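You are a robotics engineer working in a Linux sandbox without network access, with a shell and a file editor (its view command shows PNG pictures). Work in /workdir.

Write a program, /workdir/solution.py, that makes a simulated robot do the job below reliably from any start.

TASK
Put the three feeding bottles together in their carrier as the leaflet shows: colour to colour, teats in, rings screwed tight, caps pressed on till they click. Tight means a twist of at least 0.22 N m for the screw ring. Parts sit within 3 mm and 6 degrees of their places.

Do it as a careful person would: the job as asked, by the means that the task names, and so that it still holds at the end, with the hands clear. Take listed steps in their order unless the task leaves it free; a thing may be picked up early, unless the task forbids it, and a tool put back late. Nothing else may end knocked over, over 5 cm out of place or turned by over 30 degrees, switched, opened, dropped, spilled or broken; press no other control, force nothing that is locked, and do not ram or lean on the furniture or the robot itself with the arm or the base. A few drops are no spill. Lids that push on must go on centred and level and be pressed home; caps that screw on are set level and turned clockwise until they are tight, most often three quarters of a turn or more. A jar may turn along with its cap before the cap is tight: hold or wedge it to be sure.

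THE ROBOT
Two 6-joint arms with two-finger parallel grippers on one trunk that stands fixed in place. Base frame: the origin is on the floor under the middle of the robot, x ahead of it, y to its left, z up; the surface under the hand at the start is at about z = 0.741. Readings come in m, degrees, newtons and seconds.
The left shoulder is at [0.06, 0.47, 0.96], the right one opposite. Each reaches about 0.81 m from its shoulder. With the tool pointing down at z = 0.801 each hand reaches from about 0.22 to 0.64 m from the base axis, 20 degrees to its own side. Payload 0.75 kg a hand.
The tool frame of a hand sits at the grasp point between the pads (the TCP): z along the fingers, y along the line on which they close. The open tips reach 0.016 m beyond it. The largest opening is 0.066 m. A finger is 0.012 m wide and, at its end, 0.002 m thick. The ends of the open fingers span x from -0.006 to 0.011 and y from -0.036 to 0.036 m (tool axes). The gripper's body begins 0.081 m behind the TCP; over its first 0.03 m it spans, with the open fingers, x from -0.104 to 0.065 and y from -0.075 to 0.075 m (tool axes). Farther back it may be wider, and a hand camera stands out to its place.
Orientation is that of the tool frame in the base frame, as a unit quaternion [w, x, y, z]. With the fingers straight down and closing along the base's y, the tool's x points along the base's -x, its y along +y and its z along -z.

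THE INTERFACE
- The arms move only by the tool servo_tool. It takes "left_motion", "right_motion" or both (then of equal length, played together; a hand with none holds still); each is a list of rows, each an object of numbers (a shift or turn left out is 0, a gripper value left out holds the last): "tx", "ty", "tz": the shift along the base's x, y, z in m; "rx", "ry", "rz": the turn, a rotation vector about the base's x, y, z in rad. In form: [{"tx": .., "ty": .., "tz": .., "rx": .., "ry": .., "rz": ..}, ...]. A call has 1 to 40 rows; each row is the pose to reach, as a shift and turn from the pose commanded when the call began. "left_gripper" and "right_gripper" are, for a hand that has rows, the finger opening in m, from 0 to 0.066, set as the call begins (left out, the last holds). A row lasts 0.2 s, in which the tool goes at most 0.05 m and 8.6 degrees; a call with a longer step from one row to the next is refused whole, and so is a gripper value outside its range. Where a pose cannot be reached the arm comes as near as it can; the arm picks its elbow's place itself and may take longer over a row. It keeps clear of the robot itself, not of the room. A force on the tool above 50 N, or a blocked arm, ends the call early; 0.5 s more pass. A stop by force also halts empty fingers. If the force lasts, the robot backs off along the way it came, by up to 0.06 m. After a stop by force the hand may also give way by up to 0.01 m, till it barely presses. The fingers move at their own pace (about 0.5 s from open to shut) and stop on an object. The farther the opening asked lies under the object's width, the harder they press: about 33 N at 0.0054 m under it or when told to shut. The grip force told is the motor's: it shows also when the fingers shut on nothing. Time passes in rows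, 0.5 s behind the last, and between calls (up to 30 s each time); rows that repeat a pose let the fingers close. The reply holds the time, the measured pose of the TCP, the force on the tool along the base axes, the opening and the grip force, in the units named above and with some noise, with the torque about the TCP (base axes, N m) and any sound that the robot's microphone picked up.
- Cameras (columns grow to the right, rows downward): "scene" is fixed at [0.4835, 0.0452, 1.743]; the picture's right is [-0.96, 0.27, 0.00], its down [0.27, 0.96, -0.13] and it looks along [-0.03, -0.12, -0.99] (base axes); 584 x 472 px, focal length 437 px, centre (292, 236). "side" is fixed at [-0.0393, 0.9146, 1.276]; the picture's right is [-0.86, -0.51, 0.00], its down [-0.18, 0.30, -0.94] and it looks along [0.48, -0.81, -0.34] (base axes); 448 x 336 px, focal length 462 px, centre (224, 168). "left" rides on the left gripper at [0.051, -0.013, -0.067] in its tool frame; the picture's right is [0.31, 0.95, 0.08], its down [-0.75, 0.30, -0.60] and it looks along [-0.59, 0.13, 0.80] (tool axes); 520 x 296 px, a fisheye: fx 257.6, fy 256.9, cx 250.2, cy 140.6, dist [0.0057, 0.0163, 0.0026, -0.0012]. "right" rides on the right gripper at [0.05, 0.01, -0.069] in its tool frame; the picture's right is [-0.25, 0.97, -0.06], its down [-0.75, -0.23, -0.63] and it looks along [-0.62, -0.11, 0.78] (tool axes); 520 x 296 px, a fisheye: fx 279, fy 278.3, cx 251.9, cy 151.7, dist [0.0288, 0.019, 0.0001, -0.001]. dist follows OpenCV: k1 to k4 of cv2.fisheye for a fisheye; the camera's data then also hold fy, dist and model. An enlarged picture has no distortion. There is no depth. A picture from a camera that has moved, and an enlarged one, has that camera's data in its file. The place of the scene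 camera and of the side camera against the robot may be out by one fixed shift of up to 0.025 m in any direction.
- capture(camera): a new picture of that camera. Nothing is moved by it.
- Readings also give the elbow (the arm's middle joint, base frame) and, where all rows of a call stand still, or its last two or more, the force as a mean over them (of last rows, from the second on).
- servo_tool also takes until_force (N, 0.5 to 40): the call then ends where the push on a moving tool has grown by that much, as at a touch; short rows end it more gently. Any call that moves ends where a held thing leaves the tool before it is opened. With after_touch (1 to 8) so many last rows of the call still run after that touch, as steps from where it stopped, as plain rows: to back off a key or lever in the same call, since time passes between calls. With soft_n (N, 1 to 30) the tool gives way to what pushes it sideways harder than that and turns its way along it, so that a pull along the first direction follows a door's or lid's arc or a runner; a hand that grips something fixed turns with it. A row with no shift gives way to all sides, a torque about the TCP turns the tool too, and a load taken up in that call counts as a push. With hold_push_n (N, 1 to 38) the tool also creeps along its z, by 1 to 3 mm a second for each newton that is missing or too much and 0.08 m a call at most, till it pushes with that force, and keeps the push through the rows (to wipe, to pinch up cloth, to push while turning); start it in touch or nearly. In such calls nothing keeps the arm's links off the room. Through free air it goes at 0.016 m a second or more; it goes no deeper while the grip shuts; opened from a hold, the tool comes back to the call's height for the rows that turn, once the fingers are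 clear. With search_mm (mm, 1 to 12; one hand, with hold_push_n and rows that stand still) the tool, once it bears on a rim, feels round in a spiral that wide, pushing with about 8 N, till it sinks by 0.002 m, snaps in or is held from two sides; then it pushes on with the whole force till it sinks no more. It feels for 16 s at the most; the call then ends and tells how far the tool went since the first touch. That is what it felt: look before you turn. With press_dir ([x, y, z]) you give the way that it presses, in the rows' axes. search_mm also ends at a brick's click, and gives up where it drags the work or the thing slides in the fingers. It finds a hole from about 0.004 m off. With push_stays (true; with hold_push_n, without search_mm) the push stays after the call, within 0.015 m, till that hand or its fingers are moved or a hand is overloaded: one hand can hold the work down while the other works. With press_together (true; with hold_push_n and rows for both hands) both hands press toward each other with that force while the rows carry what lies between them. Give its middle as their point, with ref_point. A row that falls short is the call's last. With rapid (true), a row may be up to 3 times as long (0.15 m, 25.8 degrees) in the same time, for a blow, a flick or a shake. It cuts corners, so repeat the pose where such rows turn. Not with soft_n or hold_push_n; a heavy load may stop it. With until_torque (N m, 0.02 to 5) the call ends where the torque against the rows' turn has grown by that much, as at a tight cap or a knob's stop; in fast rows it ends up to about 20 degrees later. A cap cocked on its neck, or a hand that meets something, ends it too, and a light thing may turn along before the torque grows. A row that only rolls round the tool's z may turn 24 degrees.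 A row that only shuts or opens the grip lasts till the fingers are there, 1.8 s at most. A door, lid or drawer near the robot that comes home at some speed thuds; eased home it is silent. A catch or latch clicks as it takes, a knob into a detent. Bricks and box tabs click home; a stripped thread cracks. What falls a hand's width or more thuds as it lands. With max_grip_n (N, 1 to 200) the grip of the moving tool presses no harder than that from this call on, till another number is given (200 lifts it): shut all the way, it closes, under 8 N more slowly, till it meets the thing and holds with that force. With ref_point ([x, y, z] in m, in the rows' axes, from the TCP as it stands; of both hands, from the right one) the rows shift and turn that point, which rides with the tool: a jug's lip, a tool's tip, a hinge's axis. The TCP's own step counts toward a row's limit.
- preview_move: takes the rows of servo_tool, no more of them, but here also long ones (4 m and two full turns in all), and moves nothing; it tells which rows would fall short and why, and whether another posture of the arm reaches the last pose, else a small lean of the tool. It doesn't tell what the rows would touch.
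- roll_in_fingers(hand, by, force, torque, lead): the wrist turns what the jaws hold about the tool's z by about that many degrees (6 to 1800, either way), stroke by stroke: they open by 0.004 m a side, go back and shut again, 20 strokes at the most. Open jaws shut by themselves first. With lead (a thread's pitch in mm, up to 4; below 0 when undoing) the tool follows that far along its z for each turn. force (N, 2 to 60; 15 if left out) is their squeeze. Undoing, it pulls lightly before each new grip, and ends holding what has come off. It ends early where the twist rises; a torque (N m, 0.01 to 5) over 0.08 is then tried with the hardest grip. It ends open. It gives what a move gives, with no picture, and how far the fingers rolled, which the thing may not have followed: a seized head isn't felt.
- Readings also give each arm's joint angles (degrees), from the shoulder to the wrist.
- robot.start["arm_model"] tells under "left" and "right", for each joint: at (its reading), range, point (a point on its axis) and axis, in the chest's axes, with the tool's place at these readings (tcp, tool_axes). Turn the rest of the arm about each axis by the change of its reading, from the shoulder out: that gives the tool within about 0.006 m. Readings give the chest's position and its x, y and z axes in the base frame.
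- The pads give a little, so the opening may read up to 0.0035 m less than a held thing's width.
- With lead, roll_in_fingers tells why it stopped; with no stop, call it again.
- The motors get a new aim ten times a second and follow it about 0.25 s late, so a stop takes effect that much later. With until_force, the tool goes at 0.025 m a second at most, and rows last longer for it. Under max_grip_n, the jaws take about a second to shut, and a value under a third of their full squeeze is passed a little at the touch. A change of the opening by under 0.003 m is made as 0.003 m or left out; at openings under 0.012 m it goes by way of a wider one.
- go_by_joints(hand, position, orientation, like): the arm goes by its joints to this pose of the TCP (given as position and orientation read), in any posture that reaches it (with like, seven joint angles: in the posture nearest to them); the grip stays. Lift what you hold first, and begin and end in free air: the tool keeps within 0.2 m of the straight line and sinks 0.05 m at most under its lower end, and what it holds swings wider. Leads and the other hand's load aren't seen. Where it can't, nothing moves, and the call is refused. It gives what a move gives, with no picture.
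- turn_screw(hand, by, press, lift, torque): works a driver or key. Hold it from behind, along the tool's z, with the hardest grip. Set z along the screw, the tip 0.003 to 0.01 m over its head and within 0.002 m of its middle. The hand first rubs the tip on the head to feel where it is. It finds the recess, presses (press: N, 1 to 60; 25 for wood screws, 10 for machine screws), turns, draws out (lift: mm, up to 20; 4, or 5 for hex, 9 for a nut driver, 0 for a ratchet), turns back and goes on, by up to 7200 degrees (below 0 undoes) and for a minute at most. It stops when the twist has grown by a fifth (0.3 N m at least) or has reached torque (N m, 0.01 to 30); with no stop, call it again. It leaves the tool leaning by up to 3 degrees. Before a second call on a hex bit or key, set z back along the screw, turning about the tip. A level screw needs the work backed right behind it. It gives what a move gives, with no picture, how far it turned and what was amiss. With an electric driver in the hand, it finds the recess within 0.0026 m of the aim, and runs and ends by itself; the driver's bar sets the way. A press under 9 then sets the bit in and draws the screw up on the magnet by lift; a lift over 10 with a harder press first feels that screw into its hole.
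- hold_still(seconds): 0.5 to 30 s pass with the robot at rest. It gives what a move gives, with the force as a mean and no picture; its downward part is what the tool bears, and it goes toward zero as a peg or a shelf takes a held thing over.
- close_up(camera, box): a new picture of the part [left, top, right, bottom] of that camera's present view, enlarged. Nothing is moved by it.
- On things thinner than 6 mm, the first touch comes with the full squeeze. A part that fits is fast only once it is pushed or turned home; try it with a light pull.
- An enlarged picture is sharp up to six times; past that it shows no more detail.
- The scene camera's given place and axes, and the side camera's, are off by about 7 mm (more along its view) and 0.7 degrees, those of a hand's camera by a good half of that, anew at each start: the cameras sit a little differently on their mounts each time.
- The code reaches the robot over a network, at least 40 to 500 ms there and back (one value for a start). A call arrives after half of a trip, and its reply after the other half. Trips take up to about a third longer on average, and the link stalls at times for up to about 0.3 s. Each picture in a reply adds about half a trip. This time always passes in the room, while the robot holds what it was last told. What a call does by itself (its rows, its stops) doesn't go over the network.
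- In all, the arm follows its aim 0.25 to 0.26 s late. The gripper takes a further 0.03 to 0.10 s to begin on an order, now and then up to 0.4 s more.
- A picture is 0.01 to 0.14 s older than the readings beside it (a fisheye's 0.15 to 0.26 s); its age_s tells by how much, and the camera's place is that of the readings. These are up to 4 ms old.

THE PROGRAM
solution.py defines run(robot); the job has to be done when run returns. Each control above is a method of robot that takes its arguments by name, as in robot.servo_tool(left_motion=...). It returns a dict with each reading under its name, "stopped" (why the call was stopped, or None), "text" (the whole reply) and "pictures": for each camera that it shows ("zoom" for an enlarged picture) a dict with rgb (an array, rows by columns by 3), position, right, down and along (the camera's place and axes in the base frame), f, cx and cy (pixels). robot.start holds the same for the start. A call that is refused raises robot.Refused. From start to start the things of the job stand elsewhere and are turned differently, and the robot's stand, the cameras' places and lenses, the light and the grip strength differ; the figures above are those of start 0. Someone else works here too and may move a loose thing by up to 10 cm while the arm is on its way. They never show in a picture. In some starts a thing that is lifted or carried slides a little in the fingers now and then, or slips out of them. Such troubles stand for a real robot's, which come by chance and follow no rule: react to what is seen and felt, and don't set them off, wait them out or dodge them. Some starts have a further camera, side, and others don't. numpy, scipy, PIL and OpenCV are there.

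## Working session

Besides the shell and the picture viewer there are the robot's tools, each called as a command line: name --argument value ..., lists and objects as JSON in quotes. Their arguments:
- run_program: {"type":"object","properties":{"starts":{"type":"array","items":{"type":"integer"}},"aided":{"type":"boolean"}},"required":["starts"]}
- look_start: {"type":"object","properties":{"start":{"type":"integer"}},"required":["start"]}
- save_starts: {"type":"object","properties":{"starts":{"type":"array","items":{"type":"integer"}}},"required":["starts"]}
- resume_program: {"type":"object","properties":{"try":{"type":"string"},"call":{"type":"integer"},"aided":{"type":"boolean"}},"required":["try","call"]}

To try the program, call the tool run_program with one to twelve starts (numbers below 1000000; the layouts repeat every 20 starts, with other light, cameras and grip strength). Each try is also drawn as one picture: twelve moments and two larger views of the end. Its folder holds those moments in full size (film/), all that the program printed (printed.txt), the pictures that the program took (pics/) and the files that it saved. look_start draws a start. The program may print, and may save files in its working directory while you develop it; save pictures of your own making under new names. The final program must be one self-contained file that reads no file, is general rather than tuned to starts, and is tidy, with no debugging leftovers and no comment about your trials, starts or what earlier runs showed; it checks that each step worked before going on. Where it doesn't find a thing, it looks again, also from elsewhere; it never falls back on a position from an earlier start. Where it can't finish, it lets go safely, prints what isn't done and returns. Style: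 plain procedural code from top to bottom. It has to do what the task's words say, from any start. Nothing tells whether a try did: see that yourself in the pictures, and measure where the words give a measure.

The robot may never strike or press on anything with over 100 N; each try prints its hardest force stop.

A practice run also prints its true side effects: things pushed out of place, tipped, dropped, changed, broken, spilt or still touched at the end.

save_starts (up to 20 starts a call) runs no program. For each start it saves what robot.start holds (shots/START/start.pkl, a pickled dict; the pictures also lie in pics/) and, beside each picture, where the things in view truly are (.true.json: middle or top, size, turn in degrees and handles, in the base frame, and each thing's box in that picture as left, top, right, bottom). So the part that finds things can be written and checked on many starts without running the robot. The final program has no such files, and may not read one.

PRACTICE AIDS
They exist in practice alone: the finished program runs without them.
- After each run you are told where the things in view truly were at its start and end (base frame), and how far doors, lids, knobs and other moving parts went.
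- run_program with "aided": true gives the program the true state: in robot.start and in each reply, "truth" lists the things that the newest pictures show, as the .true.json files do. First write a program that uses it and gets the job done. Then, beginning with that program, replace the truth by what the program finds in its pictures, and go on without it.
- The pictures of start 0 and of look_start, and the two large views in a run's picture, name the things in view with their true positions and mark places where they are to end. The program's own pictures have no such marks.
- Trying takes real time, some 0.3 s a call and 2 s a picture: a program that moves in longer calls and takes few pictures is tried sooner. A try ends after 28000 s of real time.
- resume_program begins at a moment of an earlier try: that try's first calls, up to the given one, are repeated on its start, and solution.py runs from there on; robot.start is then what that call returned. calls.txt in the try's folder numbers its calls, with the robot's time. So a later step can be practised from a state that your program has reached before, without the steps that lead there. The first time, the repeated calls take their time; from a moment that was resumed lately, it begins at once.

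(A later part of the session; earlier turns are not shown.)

```bash
cd /workdir && cat src/p6_plan* src/p7_find*
```

```text
# ---------------------------------------------------------------- room to move

HAND_BOXES = np.array([[[-104, -75, -112], [66, 75, -81]], [[-135, -75, -260], [66, 75, -112]]]) * MM
HAND_POINTS = np.vstack([np.column_stack(grid(*map(np.linspace, *box, (8, 7, 2)))) for box in HAND_BOXES])
CAMERA_RADIUS = 17 * MM
TRAY_RIM = 11 * MM
LEAFLET_SLOPE = 1.45
ELBOW_ROOM = 20 * MM


def leaflet_points(job):
    """Points of the leaflet, which slopes up and away from its foot."""
    cells, eye, origin = CELLS[::3, ::3][job.table.leaflet[::3, ::3]], job.overview.pose[:3, 3], job.carrier.pose[:3, 3]
    if len(cells) < 20:
        return np.zeros((0, 3))
    distances = norm(cells - origin, axis=1)
    foot = cells[distances < distances.min() + 0.03].mean(0)
    away = (foot - origin) / norm(foot - origin)
    behind = (cells - origin) @ away - distances.min() + 0.01
    along = LEAFLET_SLOPE * behind / (eye[2] - LEAFLET_SLOPE * (eye - cells) @ away)
    points = cells + along[:, None] * (eye - cells)
    return points[(behind > 0) & (norm(points - foot, axis=1) < 0.42)]


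def skin_points(job, things):
    return np.vstack([np.zeros((0, 3)), *(apply(thing.pose, job.size * thing.shape.skin) for thing in things)])


def headroom(arm, points, floor):
    """How far each set of points is clear of a floor at this height, and of the stand that bears the arms."""
    beyond = points - (ROUGH_BASE + arm.errors[6:9] + STAND_EDGE)
    return np.minimum(points[..., 2] - floor, np.maximum(beyond[..., 0], beyond[..., 2]) - 10 * MM).min(-1)


def hand_things(job, arm, gaps):
    """The fingers, at one gap or several, and what they hold, in the tool's frame."""
    held = [make_thing(arm.held.kind, "white", arm.hold)] if arm.held else []
    return [finger for gap in np.atleast_1d(gaps) for finger in fingers(job, np.eye(4), gap)] + held


def crowding(job, arm, tools, gap, touching=None):
    """For each tool pose, how badly the hand and what it holds lack room: 0 with room enough, 1 in touch.
    The fingers and what they hold may touch the things named, and then also the table."""
    others = [thing for thing in job.things if thing is not arm.held and thing not in (touching or [])]
    points = np.vstack([job.leaflet, skin_points(job, job.trays + others)])
    middle = tools[:, :3, 3].mean(0)
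    near = norm(points - middle, axis=1) < norm(tools[:, :3, 3] - middle, axis=1).max() + 0.24
    points = apply(inv(tools), np.vstack([points[near], middle - Z])).astype(np.float32)
    everything = np.concatenate([points, apply(inv(tools), skin_points(job, touching or []))], 1)
    camera = camera_in_tool(arm)[:3, 3]
    rooms = [norm(everything - camera, axis=-1).min(1) - CAMERA_RADIUS,
             headroom(arm, apply(tools, camera[None]), TRAY_FLOOR) - CAMERA_RADIUS,
             headroom(arm, apply(tools, HAND_POINTS), TRAY_FLOOR),
             *(np.maximum(low - everything, everything - high).max(-1).min(1) for low, high in HAND_BOXES)]
    for thing in hand_things(job, arm, gap):
        skin = apply(tools, skin_points(job, [thing]))
        rooms += [distance_to_thing(job, thing, points).min(1), ELBOW_ROOM + 4 * skin[..., 2].min(1),
                  headroom(arm, skin, TRAY_RIM if touching is None else -ELBOW_ROOM)]
    return (np.maximum(1 - np.array(rooms) / ELBOW_ROOM, 0) ** 3).sum(0)


def within_reach(arm, pose):
    """The pose, drawn in toward the shoulder as far as it takes to reach it."""
    inward = -turn(Z, bearing(pose[:3, 3] - arm.shoulder))[:3, 0]
    poses = shift(np.outer(np.arange(0, 0.3, 4 * MM), inward)) @ pose
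    return poses[np.argmax(strain(arm, poses) < 0.9)]


def best_of(job, arm, tools, costs, gap, touching=None):
    """The best of the tool poses, once their costs are raised by their strain and their lack of room."""
    rolls = joints_for(arm, tools)[:, 5]
    costs = costs + strain(arm, tools) + 0.03 * abs(rolls - joints_now(job, arm)[5]) + (abs(rolls) > 160 * DEG)
    best = Record(cost=np.inf, arm=arm, index=0, tool=tools[0])
    for batch in np.array_split(np.argsort(costs), len(costs) // 40 + 1)[:20]:
        if costs[batch[0]] < best.cost:
            totals = costs[batch] + 4 * crowding(job, arm, tools[batch], gap, touching)
            if totals.min() < best.cost:
                best.cost, best.index = totals.min(), batch[totals.argmin()]
                best.tool = tools[best.index]
    return best


def travel(job, arm, goal, gap=None):
    """Takes the hand to the goal, over whatever stands in the way; an empty hand takes on the gap."""
    gap = None if arm.held else gap
    ends = tool_now(job, arm), goal
    best = Record(cost=np.inf)
    for height in np.arange(min(end[2, 3] for end in ends), 0.34, 0.03):
        route = [within_reach(arm, raised(end, height - end[2, 3])) for end in ends if height > end[2, 3]] + [goal]
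        path = path_through(arm, [ends[0], *route], 0.02)
        lengths = norm(np.diff(np.vstack([ends[0][:3, 3], path[:, :3, 3]]), axis=0), axis=1) + 3 * MM
        lack = lengths @ crowding(job, arm, path, max(gap or 0, gap_now(job, arm)))
        if 20 * lack + lengths.sum() < best.cost:
            best = Record(cost=20 * lack + lengths.sum(), route=route, lack=lack)
        if lengths.sum() >= best.cost:
            break
    if best.lack > 0.004: print('      travel lack %.3f' % best.lack)  #D
    go(job, arm, best.route, 0.03 if arm.held else 0.04, gap=gap)


def sight_share(job, arm, tools, thing, gap):
    """For each tool pose, how much of a thing the hand's camera sees."""
    points = skin_points(job, [thing])
    points = points[::len(points) // 30]
    lens = Record(**{**vars(arm.last_view), "pose": camera_in_tool(arm)})
    local = apply(inv(tools), points)
    rays = unit(lens.pose[:3, 3] - local)
    others = [other for other in job.things if other not in (thing, arm.held, job.carrier, *stack_under(job, thing))]
    seen = (in_picture(lens, pixels(lens, local)).ravel()
            & unblocked(job, np.vstack(local), np.vstack(rays), hand_things(job, arm, gap))
            & unblocked(job, np.tile(points, (len(tools), 1)), np.vstack(rays @ inv(tools[:, :3, :3])), others))
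    return seen.reshape(len(tools), -1).mean(1)


def viewpoint(job, arm, anchor, thing, gap):
    """A pose a little back from the anchor, with room enough, from which the hand's camera sees most of a thing."""
    *offsets, tilts = grid([-0.03, 0, 0.025, 0.05, 0.09, 0.14], [0, -0.04, 0.04, -0.08, 0.08],
                           [-0.03, -0.055, -0.085], np.array([0, 20, 40]) * DEG)
    offsets = np.column_stack(offsets)
    tools = anchor @ turn(Y, tilts) @ shift(offsets)
    costs = (4 * norm(offsets * [1.5, 1.5, 1], axis=1) + 0.5 * tilts
             + 3 * np.maximum(0.95 - sight_share(job, arm, tools, thing, gap), 0) ** 1.5)
    return best_of(job, arm, tools, costs, gap).tool


# ---------------------------------------------------------------- where to grip and where to work

POCKET_FLOOR = 8 * MM
# What a part is set on, and how far up that it comes to rest.
SEATS = {"teat": ("bottle", 90.3 * MM), "ring": ("bottle", 93.5 * MM), "cap": ("ring", 17 * MM)}
THREAD_PITCH, THREAD_LENGTH = 3 * MM, 6 * MM
QUARTERS = ALL_ROUND[::6]
TILTS = np.r_[0, 8, 16, 23, 29, 35, 42, 52, 62, 69, 90:181:15, -16, -29, -42, -52, -62, -69, -90:-180:-15] * DEG
CARRIER_WALLS = [*shift(np.column_stack(grid([-113, -39, 39, 113], 0, 22)) * MM) @ QUARTERS[1],
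                 *shift(np.column_stack(grid([-78, 0, 78], [-35.5, 35.5], 22)) * MM)]
# Sites are where the fingertips may grip, each set with its cost; spins are the turns that leave a thing alike.
GRIPS = {
    "carrier": Record(sites=[(wall @ QUARTERS[::2], 8 * norm(wall[:2, 3])) for wall in CARRIER_WALLS],
                      spins=QUARTERS[:1], opening=0.045, force=200, least=0.006, width=0.024, soft=False),
    "bottle": Record(sites=[(raised(QUARTERS, 58 * MM), 0), (raised(ALL_ROUND, 88 * MM), 2)],
                     spins=QUARTERS, opening=0.066, force=200, least=0.028, width=0.052, soft=False),
    "teat": Record(sites=[(raised(ALL_ROUND, 32 * MM), 0)],
                   spins=ALL_ROUND, opening=0.035, force=9, least=0.003, width=0.0112, soft=True),
    "ring": Record(sites=[(raised(ALL_ROUND, 8.5 * MM), 0), (raised(ALL_ROUND, 18 * MM), 0.6)],
                   spins=ALL_ROUND, opening=0.066, force=200, least=0.034, width=0.051, soft=False),
    "cap": Record(sites=[(raised(ALL_ROUND, 11 * MM), 0), (raised(ALL_ROUND, 17 * MM), 0.2)],
                  spins=ALL_ROUND, opening=0.066, force=11, least=0.034, width=0.0497, soft=True),
}
REGRASP_COST = 1.5


def part_of(job, kind, pocket):
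    return next(part for part in job.parts if (part.kind, part.pocket) == (kind, pocket))


def scaled(job, poses):
    return shift((job.size - 1) * poses[..., :3, 3]) @ poses


def seat_of(job, part):
    """The pose in which a part is to be let go."""
    if part.kind == "bottle":
        place = (COLOURS.index(part.pocket) - 1) * POCKET_PITCH * MM * X + POCKET_FLOOR * Z
        return job.carrier.pose @ shift(job.size * place)
    kind, height = SEATS[part.kind]
    return part_of(job, kind, part.pocket).pose @ shift(job.size * height * Z)


def place_of(job, part):
    """Where a part that is aboard sits: on its seat, or lower by the turns that it has had."""
    return raised(seat_of(job, part), -min(THREAD_PITCH * part.turned / (360 * DEG), THREAD_LENGTH))


def gripping(sites, tilts):
    """The tool poses that grip at sites, closing along their y, tilted about it from straight down their z."""
    return sites @ turn(Y, np.pi - tilts) @ shift(-PAD)


def reach_cost(arm, points, tilts):
    """How awkward it is for an arm to get to points with the best of these outward tilts."""
    sites = shift(points) @ turn(Z, bearing(points - arm.shoulder))
    return np.min([strain(arm, gripping(sites, tilt)) + tilt ** 2 for tilt in tilts], axis=0)


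def nearest_arm(job, thing):
    return min(job.arms, key=lambda arm: norm((thing.pose[:3, 3] - arm.shoulder)[:2]))


def too_steep(thing, tilts):
    """Whether the hand is tilted too far against a thing's axis to put the thing on its place."""
    return abs(tilts) > (47 if thing.kind in ("bottle", "carrier") else 75) * DEG


def plan_grasp(job, thing, target, arms):
    """The arm and the tool pose that take a thing most easily and, if possible, also set it down at the target."""
    grip = GRIPS[thing.kind]
    sites = scaled(job, np.vstack([poses for poses, _ in grip.sites]))
    costs = np.concatenate([np.full(len(poses), cost) for poses, cost in grip.sites])
    numbers, tilts = grid(range(len(sites)), TILTS)
    holds = gripping(sites[numbers], tilts)
    tools = thing.pose @ holds
    costs = costs[numbers] + (tilts ** 2 + (np.pi - lean(tools)) ** 2) / 2 + 9 * (lean(tools) < 115 * DEG)
    holds, tools, tilts, costs = (values[costs < 9] for values in (holds, tools, tilts, costs))
    plans = []
    for arm in arms:
        placings = raised(target, 0.04) @ grip.spins[:, None] @ holds
        rolls = joints_for(arm, placings)[..., 5] - joints_for(arm, tools)[:, 5]
        later = (strain(arm, placings) + 9 * (abs(rolls) > np.pi)).min(0) + 9 * too_steep(thing, tilts)
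        if thing is job.carrier:
            later += 4 * crowding(job, arm, target @ holds, grip.opening, [thing])
        else:
            later = np.minimum(later, REGRASP_COST) + np.minimum(strain(arm, raised(tools, 0.06)), 2) / 2
        plans.append(best_of(job, arm, tools, costs + later, [grip.opening, job.size * grip.width],
                             [thing, *stack_under(job, thing)]))
    plan = min(plans, key=lambda plan: plan.cost)
    print('   grasp', plan.arm.side, 'cost %.2f tilt %.0f strain %.2f crowd %.2f' % (plan.cost, 180 - lean(plan.tool) / DEG, strain(plan.arm, plan.tool), crowding(job, plan.arm, plan.tool[None], grip.opening, [thing])[0]), 'site %.0f' % ((inv(thing.pose) @ plan.tool @ shift(PAD))[2, 3] * 1000), (joints_for(plan.arm, plan.tool) / DEG).round())  #D
    if plan.cost > 9:
        raise Setback(f"no hand can get at the {name_of(thing)}")
    return plan.arm, plan.tool


def stack_under(job, part):
    """The other parts that are aboard in the same pocket."""
    return [other for other in job.things if other.aboard and other.pocket == part.pocket and other is not part]


def plan_rest(job, arm):
    """A pose on a free spot of the table for the held part: upright if the hand can do that,
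    or else lying so that the next grasp can come from its top's side."""
    part, grip = arm.held, GRIPS[arm.held.kind]
    spots = CELLS[::8, ::8][smoothed(job.table.bare, cv2.MORPH_ERODE, 0.1)[::8, ::8]]
    room = distance_to_feet(job, job.trays + [thing for thing in job.things if thing is not part], spots)
    near = np.flatnonzero((room > 0.05) & (norm(spots - arm.shoulder * [1, 1, 0], axis=1) < 0.56))
    if not near.size:
        raise Setback(f"there is no free spot for the {name_of(part)}")
    leans = np.r_[0, TUMBLED_LEANS[part.kind]] * DEG
    attitudes = turn(Y, leans)[:, None] @ grip.spins
    attitudes = attitudes[range(len(leans)), lean(attitudes @ inv(arm.hold)).argmax(1)]
    spot, heading, rest = grid(near, range(len(ALL_ROUND)), range(len(leans)))
    places = shift(spots[spot]) @ ALL_ROUND[heading]
    tools = places @ resting(job, part, attitudes)[rest] @ inv(arm.hold)
    next_tools = gripping(raised(places, 0.04), -45 * DEG * (leans[rest] > 0))
    costs = (2 * leans[rest] + (np.pi - lean(tools)) ** 2 / 2 + np.minimum(strain(arm, next_tools), 3)
             + 20 * np.maximum(0.12 - room[spot], 0) + norm(spots[spot] - part.pose[:3, 3], axis=1))
    return best_of(job, arm, tools, costs, grip.opening, []).tool @ arm.hold


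def work_cost(job, poses):
    """For each pose of the carrier, how awkward the work that is left would be there."""
    tops = apply(poses, job.size * (np.outer([-1, 0, 1], POCKET_PITCH * MM * X) + 0.16 * Z))
    bringers = [arm for arm in job.arms if any(part.pocket and nearest_arm(job, part) is arm for part in job.things)]
    costs = [reach_cost(arm, tops, TILTS[:4]) for arm in bringers]
    costs.append(np.min([reach_cost(arm, tops, [0]) for arm in job.arms if arm.mounted], axis=0))
    return np.max(costs, axis=(0, 2))


def slide_way(job):
    """The poses through which the carrier slides, in a bow past the trays, to a bare spot where the work is easy."""
    carrier = job.carrier
    under = distance_to_feet(job, [carrier], CELLS) < 0.03
    free = (job.table.bare | under) & (floor_at(job, CELLS) == 0) & (CELLS[..., 0] > STAND_EDGE[0] + 0.01)
    inside, outside = (cv2.distanceTransform(mask.astype(np.uint8), cv2.DIST_L2, 5) for mask in (free, ~free))
    cramp = np.maximum(1 - (inside - outside) * CELL / 0.035, 0) ** 2
    edge = job.size * carrier.shape.skin[carrier.shape.skin[:, 2] < 3 * MM][::2]

    def poses(moves):
        return shift(moves * [1, 1, 0]) @ carrier.pose @ turn(Z, moves[..., 2])

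    offsets = CELLS[::3, ::3][free[::3, ::3]] - carrier.pose[:3, 3]
    offsets = offsets[norm(offsets, axis=1) < 0.45]
    ends = np.vstack([offsets + angle * Z for angle in np.arange(-90, 91, 15) * DEG])
    costs = (work_cost(job, poses(ends)) + norm(ends * [0.5, 0.5, 0.15], axis=1)
             + at_cells(cramp, apply(poses(ends), edge)).max(-1))
    end, aside, angle = grid(np.argsort(costs)[:150], np.linspace(-0.09, 0.09, 9), np.linspace(-45, 45, 7) * DEG)
    bows = aside[:, None] * turn(Z, bearing(ends[end]))[:, :3, 1] + np.outer(angle, Z)
    shares = np.linspace(0, 1, 13)[1:, None, None]
    ways = poses(shares * ends[end] + 4 * shares * (1 - shares) * bows)
    cramps = at_cells(cramp, apply(ways, edge)).max(-1)
    best = np.argmin(costs[end] + cramps.max(0) + cramps.mean(0) + norm(bows * [0.5, 0.5, 0.15], axis=1))
    print('   slide', ends[end[best]] * [1000, 1000, 1 / DEG], bows[best] * [1000, 1000, 1 / DEG], 'work %.2f' % work_cost(job, ways[-1:, best])[0], 'clear', (35 - 35 * cramps[:, best] ** .5).round())  #D
    return ways[:, best]


# ---------------------------------------------------------------- finding everything

PARKINGS = np.array([55, 88, 0, 50]) * DEG
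# Looks over the table with a hand: share of the way from the parts to the carrier, tilt out and aside, roll, range.
OVERLOOKS = ((0.3, 0, 0, 0, 0.22), (0.6, 0, 0, -100, 0.22), (0.6, -15, 20, -30, 0.22), (0.3, 30, 0, 0, 0.22),
             (0.3, 15, -20, 40, 0.24), (0.6, 0, 0, 110, 0.22), (0.6, 30, 20, -20, 0.28), (0.3, 0, -20, -60, 0.3))
CARRIER_LOOKS = ((1, 0, 0, 0, 0.22), (1, 20, -15, -70, 0.24), (1, 0, 0, -150, 0.22), (1, -10, 20, 60, 0.24),
                 (1, 0, 0, 130, 0.28))


def park(job, arm, angle=PARKINGS[0]):
    """Draws the hand back to beside its shoulder."""
    inward = turn(Z, -np.sign(arm.shoulder[1]) * angle)
    pose = shift(ROUGH_BASE + arm.shoulder) @ inward @ shift([0.17, 0, 0.03]) @ turn(Y, np.pi)
    if norm((tool_now(job, arm) - pose)[:3, 3]) > 0.05:
        travel(job, arm, pose)


def make_way_for(job, arm):
    park(job, job.arms[arm.side == "left"])


def overlooks(job, arm, things, looks):
    """Views of the hand's camera from all sides over these things and the carrier."""
    make_way_for(job, arm)
    halves = np.array_split([thing.pose[:3, 3] * [1, 1, 0] for thing in things], min(2, len(things)))
    for number, (share, tilt, aside, roll, distance) in enumerate(looks):
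        aim = (1 - share) * halves[number * len(halves) // len(looks)].mean(0) + share * job.carrier.pose[:3, 3]
        attitude = (turn(Z, bearing(aim - arm.shoulder)) @ turn(X, aside * DEG) @ turn(Y, np.pi - tilt * DEG)
                    @ turn(Z, roll * DEG))
        ahead = apply(arm.mount, np.outer(np.arange(distance, 1, 0.01), [0, -0.25, 1]))
        tools = shift(aim + 0.02 * Z) @ attitude @ shift(-ahead)
        travel(job, arm, within_reach(arm, tools[np.argmax(tools[:, 2, 3] > 0.17)]))
        view = hand_view(job, arm)
        cells = CELLS[(norm(CELLS - aim, axis=-1) < 0.25) & ~job.table.leaflet]
        view.cells = cells[in_picture(view, pixels(view, cells))]
        yield view


def looks_around(job):
    """Sets of views to search in: the scene camera's with the arms parked one way or another, then the hands'."""
    for angle in PARKINGS:
        for arm in job.arms:
            park(job, arm, angle)
        look_from_above(job)
        if len(job.trays) == 2 or angle == PARKINGS[-1]:
            yield enlarged_views(job)
    for arm in job.arms:
        known = [thing for thing in missing(job) if thing.pose is not None] or job.things
        if arm.mounted and not arm.held:
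            yield from ([view] for view in overlooks(job, arm, known, OVERLOOKS))


def guess_size(job, views):
    """A first measure of how large the things are, against their shapes."""
    for kind, doubt in (("ring", 0.05), ("carrier", 0.02)):
        found = search(job, views, kind, len(missing(job, kind)), STANDING[kind], doubt)
        job.size *= np.mean([probe.larger for probe in found] or [1])


def cargo(job):
    return [part for part in job.parts if part.aboard]


def align_carrier(job, view):
    """Fits the carrier together with the parts aboard, each taken to be on its place; returns their support."""
    for part in cargo(job):
        part.pose = place_of(job, part)
    return refit(job, view, [job.carrier, *cargo(job)], job.carrier.pose,
                 [4, 4, 0, 0, 0, 2], [15, 15, 0, 0, 0, 10])


def find_carrier(job, views):
    """Finds the carrier where it was, or else anywhere; the parts aboard go with it."""
    def aligned():
        view = min(views, key=lambda view: off_centre(view, job.carrier.pose[None, :3, 3]))
        return align_carrier(job, view) > SURE_SUPPORT

    if job.carrier.pose is not None and aligned():
        job.things += [job.carrier, *cargo(job)]
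        return
    for probe in search(job, views, "carrier", 1, STANDING["carrier"], least=FAIR_SUPPORT):
        job.carrier.pose = probe.pose
        if aligned():
            job.things += [job.carrier, *cargo(job)]


def survey(job):
    """Finds anew everything that isn't in a hand; returns the views that it took."""
    if resumed(job): return  #D
    seen = []
    for views in looks_around(job):
        if not seen:
            job.things = [arm.held for arm in job.arms if arm.held]
        if not (seen or job.calibrations):
            guess_size(job, views)
        seen += views
        if missing(job, "carrier"):
            find_carrier(job, views)
        for least, kind in product((CERTAIN_SUPPORT, SURE_SUPPORT), ("ring", "teat", "bottle", "cap")):
            find_missing(job, views, kind, least)
        print(' missing', [(t.kind, t.colour) for t in missing(job)])  #D
        if not missing(job):
            break
    if missing(job, "carrier"):
        raise Setback("the carrier is nowhere to be seen")
    if len(job.calibrations) < 2 and not cargo(job):
        job.leaflet = leaflet_points(job)
    return seen


def calibrate(job, views, looks):
    """Measures where the scene camera and each arm that has work to do truly stand, from a survey's views and from
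    looks with the hands. The views of earlier calibrations count too, with the things where they stood then."""
    for view in views:
        view.flow = camera_flow(job, view, np.eye(4))
        note_sightings(job, view, 3)
    adjust(job, job.views + views)
    for arm in job.arms:
        own = [part for part in job.things if part.pocket and nearest_arm(job, part) is arm]
        hand_views = list(overlooks(job, arm, own, looks)) if own else []
        if own and not arm.mounted:
            mount_camera(job, arm, hand_views)
        for view in hand_views:
            if register(job, view):
                views.append(view)
                adjust(job, job.views + views)
        if 2 * sum(view.arm is arm for view in views) < len(hand_views):
            raise Setback(f"the {arm.side} hand's pictures don't match the scene camera's")
    for reach in (3, 2):
        for view in views:
            note_sightings(job, view, reach)
        adjust(job, job.views + views)
    landmarks = {id(thing): make_thing(thing.kind, thing.colour, thing.pose) for thing in job.things}
    for view in views:
        for line in view.sightings:
            line.thing = landmarks[id(line.thing)]
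    job.views += views
    job.calibrations.append(looks)
    note_calibration(job)  #D
```

```bash
cd /workdir && cat src/p8_hands* src/p9_job*
```

```text
# ---------------------------------------------------------------- picking and placing

CREEP = 7 * MM
TOUCH = 3.5
# Heights in mm over its place from which a part is lowered, at which it is looked at once more, and when it is down.
ENTRIES = {"bottle": (62, 38, 6), "teat": (40, 16, 2.8), "ring": (52, 16, 4), "cap": (44, 16, 2.3)}


def descend(job, arm, goal):
    """Lowers the tool in short steps, each of which also works off most of the sideways miss that the joints'
    friction leaves, for as long as the tool follows. Returns how far above the goal it ends."""
    way = (tool_now(job, arm) - goal)[2, 3]
    if way > 22 * MM or arm.lagging[1] <= 0:
        go(job, arm, [raised(goal, min(10 * MM, 0.6 * way))], CREEP)
    ordered = (tool_now(job, arm) - goal)[2, 3]
    for _ in range(15):
        miss = ((tool_now(job, arm) - goal) @ (arm.hold if arm.held else shift(PAD)))[:3, 3]
        note_step_down(job, arm, miss)  #D
        if job.reading[arm.side + "_wrist_force"][2] < TOUCH:
            ordered = max(ordered, miss[2] - 3 * MM)
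        drop = min(5 * MM, miss[2], ordered + 3 * MM, ordered + 7 * MM - miss[2])
        if drop < 1 * MM:
            break
        ordered -= drop
        if servo(job, arm, [np.r_[np.clip(-0.7 * miss[:2], -1.5 * MM, 1.5 * MM), -drop, 0, 0, 0]])["stopped"]:
            raise Setback(f"the {arm.side} arm was stopped: {job.reading['stopped']}")
    print()  #D
    return miss[2]


def sink(job, arm, goal, enough):
    """Lowers the held part, and circles and twists it where it catches on a rim; tells whether it got low enough."""
    phases = np.linspace(0, 4 * np.pi, 17)[1:]
    circles = np.minimum(2 * np.sin(phases / 4), 1)[:, None] * turn(Z, phases)[:, :3, 0]
    left = descend(job, arm, goal)
    for size in (2, 4):
        if left > enough:
            tool, pivot = tool_now(job, arm), shift(arm.held.pose[:3, 3])
            twists = pivot @ turn(Z, size * DEG * np.sin(1.5 * phases)) @ inv(pivot)
            servo(job, arm, steps_from(tool, shift(size * MM * circles) @ twists @ tool))
            left = (tool_now(job, arm) - goal)[2, 3]
            print('      wriggled %.1f -> %.1f' % ((tool - goal)[2, 3] * 1000, left * 1000))  #D
    return left <= enough


def close_on(job, arm, thing):
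    grip = GRIPS[thing.kind]
    set_gap(job, arm, 0, grip.force)
    print('      gap %.1f force %.0f' % (gap_now(job, arm) * 1000, job.reading[arm.side + '_grip_force']))  #D
    if not grip.least < gap_now(job, arm) < job.size * grip.width + 3 * MM:
        raise Setback(f"the fingers shut to {gap_now(job, arm) / MM:.0f} mm at the {name_of(thing)}")


def settle_attitude(job, view, part):
    """Tries a part that has tumbled in every attitude, and keeps the one that fits the view best."""
    middle, fits = middle_of(job, part), []
    for part.pose in resting(job, part, any_attitude(part.kind)):
        part.pose = shift((middle - middle_of(job, part)) * [1, 1, 0] + floor_at(job, middle[None]) * Z) @ part.pose
        support = support_of(fit(job, view, [part], shift(middle_of(job, part)), spread_of([4, 4, 1, 2, 2, 10])))
        fits.append((support + 0.05 * (lean(part.pose) < 10 * DEG), part.pose))
    print('      attitudes', sorted([(round(float(s), 2), round(lean(p) / DEG)) for s, p in fits])[::-1][:6])  #D
    part.pose, part.tumbled = max(fits, key=lambda pair: pair[0])[1], False


def look_at_loose(job, view, thing):
    if thing.tumbled:
        settle_attitude(job, view, thing)
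    if thing.aboard or lean(thing.pose) > 0.1 * DEG:
        doubts = [3, 3, 1, 3, 3, 5], [6, 6, 5, 15, 15, 15]
    else:
        doubts = [3, 3, 0, 0, 0, 5 * thing.shape.angular], [6, 6, 0, 0, 0, 10 * thing.shape.angular]
    if refit(job, view, [thing], shift(middle_of(job, thing)), *doubts) < LEAST_SUPPORT[thing.kind]:
        job.false_finds = job.false_finds[-2:] + [make_thing(thing.kind, thing.colour, thing.pose)]
        thing.aboard, thing.tumbled = False, thing is not job.carrier
        raise Setback(f"the {name_of(thing)} isn't where it was")


def drawn_back(job, tool, thing):
    """The tool pose from which the fingers go round a thing, and to which they leave it."""
    depth = PAD[2] - apply(inv(tool), skin_points(job, [thing]))[:, 2].min()
    return tool @ shift(-np.clip(depth + 0.02, 0.04, 0.06) * Z)


def take_hold(job, thing, target):
    """Grips a thing, if possible in such a way that it can be brought to the target; returns the arm that holds it.
    The hand looks at it from a good viewpoint, and once more before the fingers go round it."""
    def looked_at():
        look_at_loose(job, hand_view(job, arm), thing)
        if not thing.shape.angular:
            thing.pose = thing.pose @ turn(Z, bearing((inv(thing.pose) @ tool @ hold)[:3, 0]))
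        return thing.pose @ inv(hold)

    for _ in range(1 + thing.tumbled):
        arm, tool = plan_grasp(job, thing, target, [arm for arm in job.arms if arm.mounted])
        hold, opening = inv(tool) @ thing.pose, GRIPS[thing.kind].opening
        make_way_for(job, arm)
        travel(job, arm, viewpoint(job, arm, drawn_back(job, tool, thing) @ shift(0.02 * Z), thing, opening), opening)
        tool = looked_at()
    go(job, arm, [drawn_back(job, tool, thing)], 2 * CREEP)
    if sight_share(job, arm, tool_now(job, arm)[None], thing, opening)[0] > 0.4:
        tool = looked_at()
    go(job, arm, [tool @ shift(-0.022 * Z)], 2 * CREEP)
    go(job, arm, [tool], CREEP)
    note_move(job, arm, tool)  #D
    if norm((tool_now(job, arm) - tool)[:3, 3]) > 7 * MM:
        raise Setback(f"the {arm.side} hand stopped short of the {name_of(thing)}")
    close_on(job, arm, thing)
    arm.held, arm.hold = thing, inv(tool_now(job, arm)) @ thing.pose
    arm.hold[1, 3] = hold[1, 3]
    return arm


def pick_up(job, part):
    arm = take_hold(job, part, seat_of(job, part))
    rise = ENTRIES[part.kind][0] * MM if part.aboard else 0.03
    part.aboard, part.turned, part.twists, job.sounds = False, 0.0, [0.0], ""
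    go(job, arm, [raised(tool_now(job, arm), rise)], 2 * CREEP)
    return arm


def release(job, arm):
    relax(job, arm)
    thing, arm.held = arm.held, None
    set_gap(job, arm, GRIPS[thing.kind].opening)
    go(job, arm, [drawn_back(job, tool_now(job, arm), thing)], 2 * CREEP)


def look_at_hold(job, arm):
    """Sees how the held thing sits in the fingers, which squeeze it if it is soft; returns the view."""
    view, tool, thing = hand_view(job, arm), tool_now(job, arm), arm.held
    grip = GRIPS[thing.kind]
    if gap_now(job, arm) < grip.least:
        raise Setback(f"the {name_of(thing)} has left the fingers")
    squeeze = min(gap_now(job, arm) / (job.size * grip.width) + 0.04, 1) if grip.soft else 1
    squeezed = inv(arm.hold) @ np.diag([1, squeeze, 1, 1]) @ arm.hold
    thing.pose = tool @ arm.hold @ squeezed
    between_pads = tool @ shift(PAD) @ turn(Y, np.arctan2(arm.hold[0, 2], arm.hold[2, 2]))
    support = refit(job, view, [thing], between_pads,
                    [1, 0.7, 1, 1, 2, 0.5], [4, 0.7, 5, 1, 4, 0.5], [6, 1, 8, 4, 20, 8])
    thing.pose = thing.pose @ inv(squeezed)
    if support < LEAST_SUPPORT[thing.kind]:
        raise Setback(f"the {name_of(thing)} doesn't sit in the fingers as it should")
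    arm.hold = inv(tool) @ thing.pose
    return view


def look_at_seat(job, view, part):
    """Fits the carrier, and then what stands in the part's pocket, as far as the view shows them."""
    if shows(job, view, job.carrier) and align_carrier(job, view) < FAIR_SUPPORT:
        raise Setback("the carrier isn't where it was")
    stack = [other for other in cargo(job) if other.pocket == part.pocket]
    if any(shows(job, view, other) for other in stack):
        support = refit(job, view, stack, stack[0].pose, [1.3, 1.3, 0.7, 0.4, 0.4, 0])
        for line in outlines(job, view, stack[-1:], 80):
            find_edges(job, view, line, 4)
            print('      top %.2f share %.2f' % (line.support, line.share))  #D
            support = min(support, line.support + (line.share < 0.5))
        if support < 0.7 * FAIR_SUPPORT:
            stack[-1].done = False
            raise Setback(f"the {name_of(stack[-1])} isn't where it was")


def plan_placing(job, arm):
    """The easiest tool pose that has the held part on its place."""
    part, grip = arm.held, GRIPS[arm.held.kind]
    tools = seat_of(job, part) @ grip.spins @ inv(arm.hold)
    plan = best_of(job, arm, tools, np.minimum(strain(arm, raised(tools, 0.05)), 2), grip.opening,
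                   [job.carrier, *stack_under(job, part)])
    print('   place cost %.2f' % plan.cost, (joints_for(arm, plan.tool) / DEG).round())  #D
    return plan


def set_down(job, arm):
    """Sets the held part down on a free spot of the table."""
    part, target = arm.held, plan_rest(job, arm)
    print('   set down at', (target[:3, 3] * 1000).round(), 'lean %.0f' % (lean(target) / DEG))  #D
    make_way_for(job, arm)
    travel(job, arm, raised(target, 0.04) @ inv(arm.hold))
    descend(job, arm, raised(target, -2 * MM) @ inv(arm.hold))
    release(job, arm)
    part.pose = shift((part.pose - target)[:3, 3] * [1, 1, 0]) @ target


def fetch(job, part):
    """Gets a part into a hand such that it can be put on; that may take setting it down and gripping it anew."""
    for arm in job.arms:
        if arm.held not in (None, part):
            set_down(job, arm)
    for _ in range(5):
        arm = next((arm for arm in job.arms if arm.held), None) or pick_up(job, part)
        look_at_hold(job, arm)
        by_the_neck = part.kind == "bottle" and gap_now(job, arm) < 0.85 * job.size * GRIPS["bottle"].width
        if not (by_the_neck or too_steep(part, np.pi - lean(arm.hold)) or plan_placing(job, arm).cost > 5):
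            return arm
        set_down(job, arm)
    raise Setback(f"the {name_of(part)} can't be gripped the right way")


def lower_to_seat(job, arm, part):
    """Lowers the held part, guided by a look from afar and one from close by; tells whether it came right down."""
    entry, near, down = np.array(ENTRIES[part.kind]) * MM
    under = [job.carrier, *stack_under(job, part)]
    spin = inv(seat_of(job, part)) @ plan_placing(job, arm).tool @ arm.hold

    def over(height):
        return raised(seat_of(job, part), height) @ spin @ inv(arm.hold)

    travel(job, arm, viewpoint(job, arm, over(entry - 0.03), under[-1], gap_now(job, arm)))
    look_at_seat(job, look_at_hold(job, arm), part)
    travel(job, arm, over(entry))
    if descend(job, arm, over(near)) > 6 * MM:
        raise Setback(f"the {name_of(part)} meets something above its place")
    look_at_seat(job, look_at_hold(job, arm), part)
    if part.kind != "bottle" or sink(job, arm, over(near / 2), 3 * MM):
        sink(job, arm, over(-1 * MM), down + 2 * MM)
    look_at_hold(job, arm)
    miss = inv(seat_of(job, part)) @ part.pose
    print('      down', (miss[:3, 3] * 1000).round(1), 'lean %.1f' % (lean(miss) / DEG))  #D
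    if clicked(job) or miss[2, 3] < down and lean(miss) < 6 * DEG:
        return True
    go(job, arm, [raised(tool_now(job, arm), entry - miss[2, 3])], CREEP)
    return False


def put_on(job, arm, part):
    """Sets the held part into its pocket or on its bottle."""
    make_way_for(job, arm)
    if not any(lower_to_seat(job, arm, part) for _ in range(3)):
        set_down(job, arm)
        raise Setback(f"the {name_of(part)} doesn't go down to its place")
    release(job, arm)
    part.aboard, part.pose = True, seat_of(job, part)


def sits_right(job, arm, part):
    """Looks whether a part that is aboard sits centred, level and far enough down."""
    make_way_for(job, arm)
    tool = tool_now(job, arm)
    top = point_of(job, part, part.shape.height)
    if norm(tool[:3, 3] - top) > 0.08:
        tool = upright_over(arm, top, 0)
    travel(job, arm, viewpoint(job, arm, shift(top - tool[:3, 3]) @ tool @ shift(-PAD), part, 0.066), 0.066)
    view = hand_view(job, arm)
    if shows(job, view, job.carrier) and align_carrier(job, view) < 0.7 * FAIR_SUPPORT:
        raise Setback("the carrier isn't where it was")
    if refit(job, view, [part], shift(middle_of(job, part)),
             [2, 2, 2, 3, 3, 2], [3, 3, 3, 8, 8, 3], [5, 5, 5, 15, 15, 5]) < LEAST_SUPPORT[part.kind]:
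        part.aboard, part.tumbled = False, True
        raise Setback(f"the {name_of(part)} isn't on its place")
    miss = shift(-job.size * part.shape.height / 2 * Z) @ inv(seat_of(job, part)) @ shift(middle_of(job, part))
    print('      miss', (miss[:3, 3] * 1000).round(1), 'lean %.1f' % (lean(part.pose) / DEG))  #D
    return norm(miss[:2, 3]) < 3 * MM and miss[2, 3] < 3 * MM and lean(part.pose) < 6 * DEG


def bring_carrier_near(job):
    """Slides the carrier to where the hands can work on all three pockets. It is too heavy to lift."""
    way = slide_way(job)
    arm = take_hold(job, job.carrier, way[-1])
    for stretch in np.split(way, 3):
        go(job, arm, stretch @ inv(arm.hold), 2 * CREEP)
        note_move(job, arm, stretch[-1] @ inv(arm.hold), true_of(job, job.carrier))  #D
    release(job, arm)


# ---------------------------------------------------------------- screwing and pressing

ROLL_LIMIT = 166 * DEG
LEAST_TURN = 270 * DEG
# Twists as the wrist reads them, which is about 0.04 N m more than the ring gets.
SNUG_TWIST, SURE_TWIST, TIGHT_TWIST = 0.16, 0.3, 0.38


def upright_over(arm, point, roll):
    """The tool straight down, with its fingertips round a point and its last joint at this roll."""
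    tool = shift(point + PAD[2] * Z) @ turn(Y, np.pi)
    return tool @ turn(Z, roll - joints_for(arm, tool)[5])


def upright_arm(job, part):
    """The arm that comes straight down on a part most easily; one that is there already is preferred."""
    top = point_of(job, part, 0.06)
    return min((arm for arm in job.arms if arm.mounted),
               key=lambda arm: reach_cost(arm, top, [0]) + 0.5 * norm(tool_now(job, arm)[:3, 3] - top))


def bear_down(job, arm, axis, push, by=0.0):
    """Pushes down along a vertical axis while turning clockwise by an angle; returns how far the hand has turned."""
    roll = joints_now(job, arm)[5]
    by = min(by, ROLL_LIMIT - roll)
    height = tool_now(job, arm)[2, 3] - PAD[2] - THREAD_PITCH * by / (360 * DEG)
    go(job, arm, [upright_over(arm, np.r_[axis[:2], height], roll + by)], push=push)
    note_move(job, arm, upright_over(arm, axis, joints_now(job, arm)[5]), 'push %d roll %.0f' % (push, joints_now(job, arm)[5] / DEG))  #D
    return joints_now(job, arm)[5] - roll


def is_tight(ring):
    """Whether the last two readings of the twist are well beyond what is asked, or many of them surely so."""
    return sum(ring.twists[-2:]) > 2 * TIGHT_TWIST or sum(ring.twists[-8:]) > 8 * SURE_TWIST


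def turn_ring(job, arm, ring, axis):
    """One stroke with the gripped ring. As the twist grows the steps shorten, and the hand bears down harder
    so that the carrier doesn't turn along."""
    gap = gap_now(job, arm)
    while joints_now(job, arm)[5] < ROLL_LIMIT - 5 * DEG and not is_tight(ring):
        snug = sum(twist > SNUG_TWIST for twist in ring.twists[-5:])
        step = 3 if snug else 10 if ring.turned > LEAST_TURN else 30
        ring.turned += bear_down(job, arm, axis, 7 + 3 * snug, step * DEG)
        ring.twists.append(job.reading[arm.side + "_torque"][2])
        ring.pose = place_of(job, ring)
        if norm(tool_now(job, arm)[:3, 3] - PAD[2] * Z - axis) > 7 * MM or gap_now(job, arm) < gap - 2.5 * MM:
            break


def screw_tight(job, ring):
    """Screws a ring down, stroke by stroke, until the twist shows that it is tight."""
    arm = upright_arm(job, ring)
    make_way_for(job, arm)
    travel(job, arm, upright_over(arm, point_of(job, ring, 0.055), -ROLL_LIMIT), 0.066)
    for _ in range(6):
        look_at_seat(job, hand_view(job, arm), ring)
        axis = point_of(job, ring, 8 * MM)
        if descend(job, arm, upright_over(arm, axis, -ROLL_LIMIT)) > 4 * MM:
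            raise Setback(f"the fingers don't get down round the {name_of(ring)}")
        close_on(job, arm, ring)
        turn_ring(job, arm, ring, axis)
        relax(job, arm)
        set_gap(job, arm, 0.066)
        print('      turned %.0f' % (ring.turned / DEG), true_of(job, ring))  #D
        if is_tight(ring):
            break
        go(job, arm, [upright_over(arm, axis + 10 * MM * Z, -ROLL_LIMIT)])
    go(job, arm, [raised(tool_now(job, arm), 0.045)], 2 * CREEP)
    if not is_tight(ring):
        ring.turned = 0.0
        raise Setback(f"the {name_of(ring)} turns without getting tight")
    if ring.turned < LEAST_TURN:
        ring.twists = [0.0]
        raise Setback(f"the {name_of(ring)} sticks after only {ring.turned / DEG:.0f} degrees")


def press_home(job, cap):
    """Presses on a cap's top with the fingertips, harder and harder, until it clicks."""
    arm = upright_arm(job, cap)
    make_way_for(job, arm)
    roll = joints_now(job, arm)[5]
    travel(job, arm, upright_over(arm, point_of(job, cap, cap.shape.height + 0.025), roll), 0.066)
    look_at_seat(job, hand_view(job, arm), cap)
    axis = point_of(job, cap, cap.shape.height) - PAD[0] * tool_now(job, arm)[:3, 0]
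    set_gap(job, arm, 0.013)
    descend(job, arm, upright_over(arm, axis + 2 * MM * Z, roll))
    for push in range(6, 42, 5):
        bear_down(job, arm, axis, push)
        if clicked(job):
            break
    relax(job, arm)
    go(job, arm, [raised(tool_now(job, arm), 0.02)], 2 * CREEP)
    if not clicked(job) or not sits_right(job, arm, cap):
        raise Setback(f"the {name_of(cap)} hasn't clicked home")


def clicked(job):
    return "snap" in job.sounds or "click" in job.sounds


# ---------------------------------------------------------------- the job

MOST_SETBACKS = 16


def make_job(robot):
    job = Record(robot=robot, reading=robot.start, chance=np.random.default_rng(0), sounds="",
                 arms=[make_arm(robot.start, side) for side in ("left", "right")],
                 errors=np.zeros(36), size=1.0, views=[], calibrations=[], things=[], trays=[], false_finds=[],
                 leaflet=np.zeros((0, 3)), carrier=make_thing("carrier", "white", None),
                 parts=[make_thing(kind, PLAIN.get(kind, colour), None, colour)
                        for kind, colour in product(("bottle", "teat", "ring", "cap"), COLOURS)])
    job.arms[0].errors, job.arms[1].errors, job.scene_errors = np.split(job.errors, [15, 30])
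    return job


def fit_part(job, part):
    """Puts one part on its place and makes it fast. One that is nowhere on the table may have fallen on its place."""
    if part not in job.things:
        part.pose, part.aboard, part.tumbled = seat_of(job, part), True, False
        job.things.append(part)
    if not (part.aboard and (part.turned or clicked(job) or sits_right(job, upright_arm(job, part), part))):
        arm = fetch(job, part)
        put_on(job, arm, part)
        if not sits_right(job, arm, part):
            raise Setback(f"the {name_of(part)} sits askew")
    part.pose = place_of(job, part)
    if part.kind == "ring" and not is_tight(part):
        screw_tight(job, part)
        survey(job)
    if part.kind == "cap":
        press_home(job, part)
    part.done, job.sounds = True, ""


def work(job):
    """Finds the things and does what is left to do, in the leaflet's order."""
    if OVERLOOKS not in job.calibrations:
        calibrate(job, survey(job), OVERLOOKS)
    views = survey(job)
    if CARRIER_LOOKS not in job.calibrations:
        note_step(job, 'carrier')  #D
        for bearable in (0.5, 0.7, 1):
            if work_cost(job, job.carrier.pose[None])[0] > bearable:
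                bring_carrier_near(job)
                views = survey(job)
        calibrate(job, views, CARRIER_LOOKS)
    for part in job.parts:
        if not part.done:
            note_step(job, name_of(part))  #D
            fit_part(job, part)


def back_off(job):
    """Takes the hands out of touch; a hand keeps a thing only if its fingers still show that it is there."""
    for arm in job.arms:
        if arm.held and gap_now(job, arm) < GRIPS[arm.held.kind].least:
            job.things.remove(arm.held)
            arm.held.tumbled, arm.held = True, None
        if arm.held is job.carrier:
            arm.held = None
        tool = tool_now(job, arm)
        if tool[2, 3] < 0.2:
            relax(job, arm)
            if not arm.held:
                set_gap(job, arm, min(gap_now(job, arm) + 0.02, 0.066))
            move(job, arm, [within_reach(arm, raised(tool, 0.04))], 2 * CREEP)


def let_go(job):
    """Puts down what the hands still hold, and takes them clear."""
    for arm in job.arms:
        try:
            if arm.held:
                set_down(job, arm)
            park(job, arm)
        except (Setback, job.robot.Refused) as setback:
            print(f"While clearing the {arm.side} hand: {setback}")


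def run(robot):
    job = make_job(robot)
    job = resume(job)  #D
    for _ in range(MOST_SETBACKS):
        try:
            work(job)
            break
        except (Setback, robot.Refused) as setback:
            print(f"Setback: {setback}")
            if note_setback(job): break  #D
            back_off(job)
    let_go(job)
    undone = [name_of(part) for part in job.parts if not part.done]
    print("Not done: " + ", ".join(undone) if undone else "All three bottles are put together.")
```

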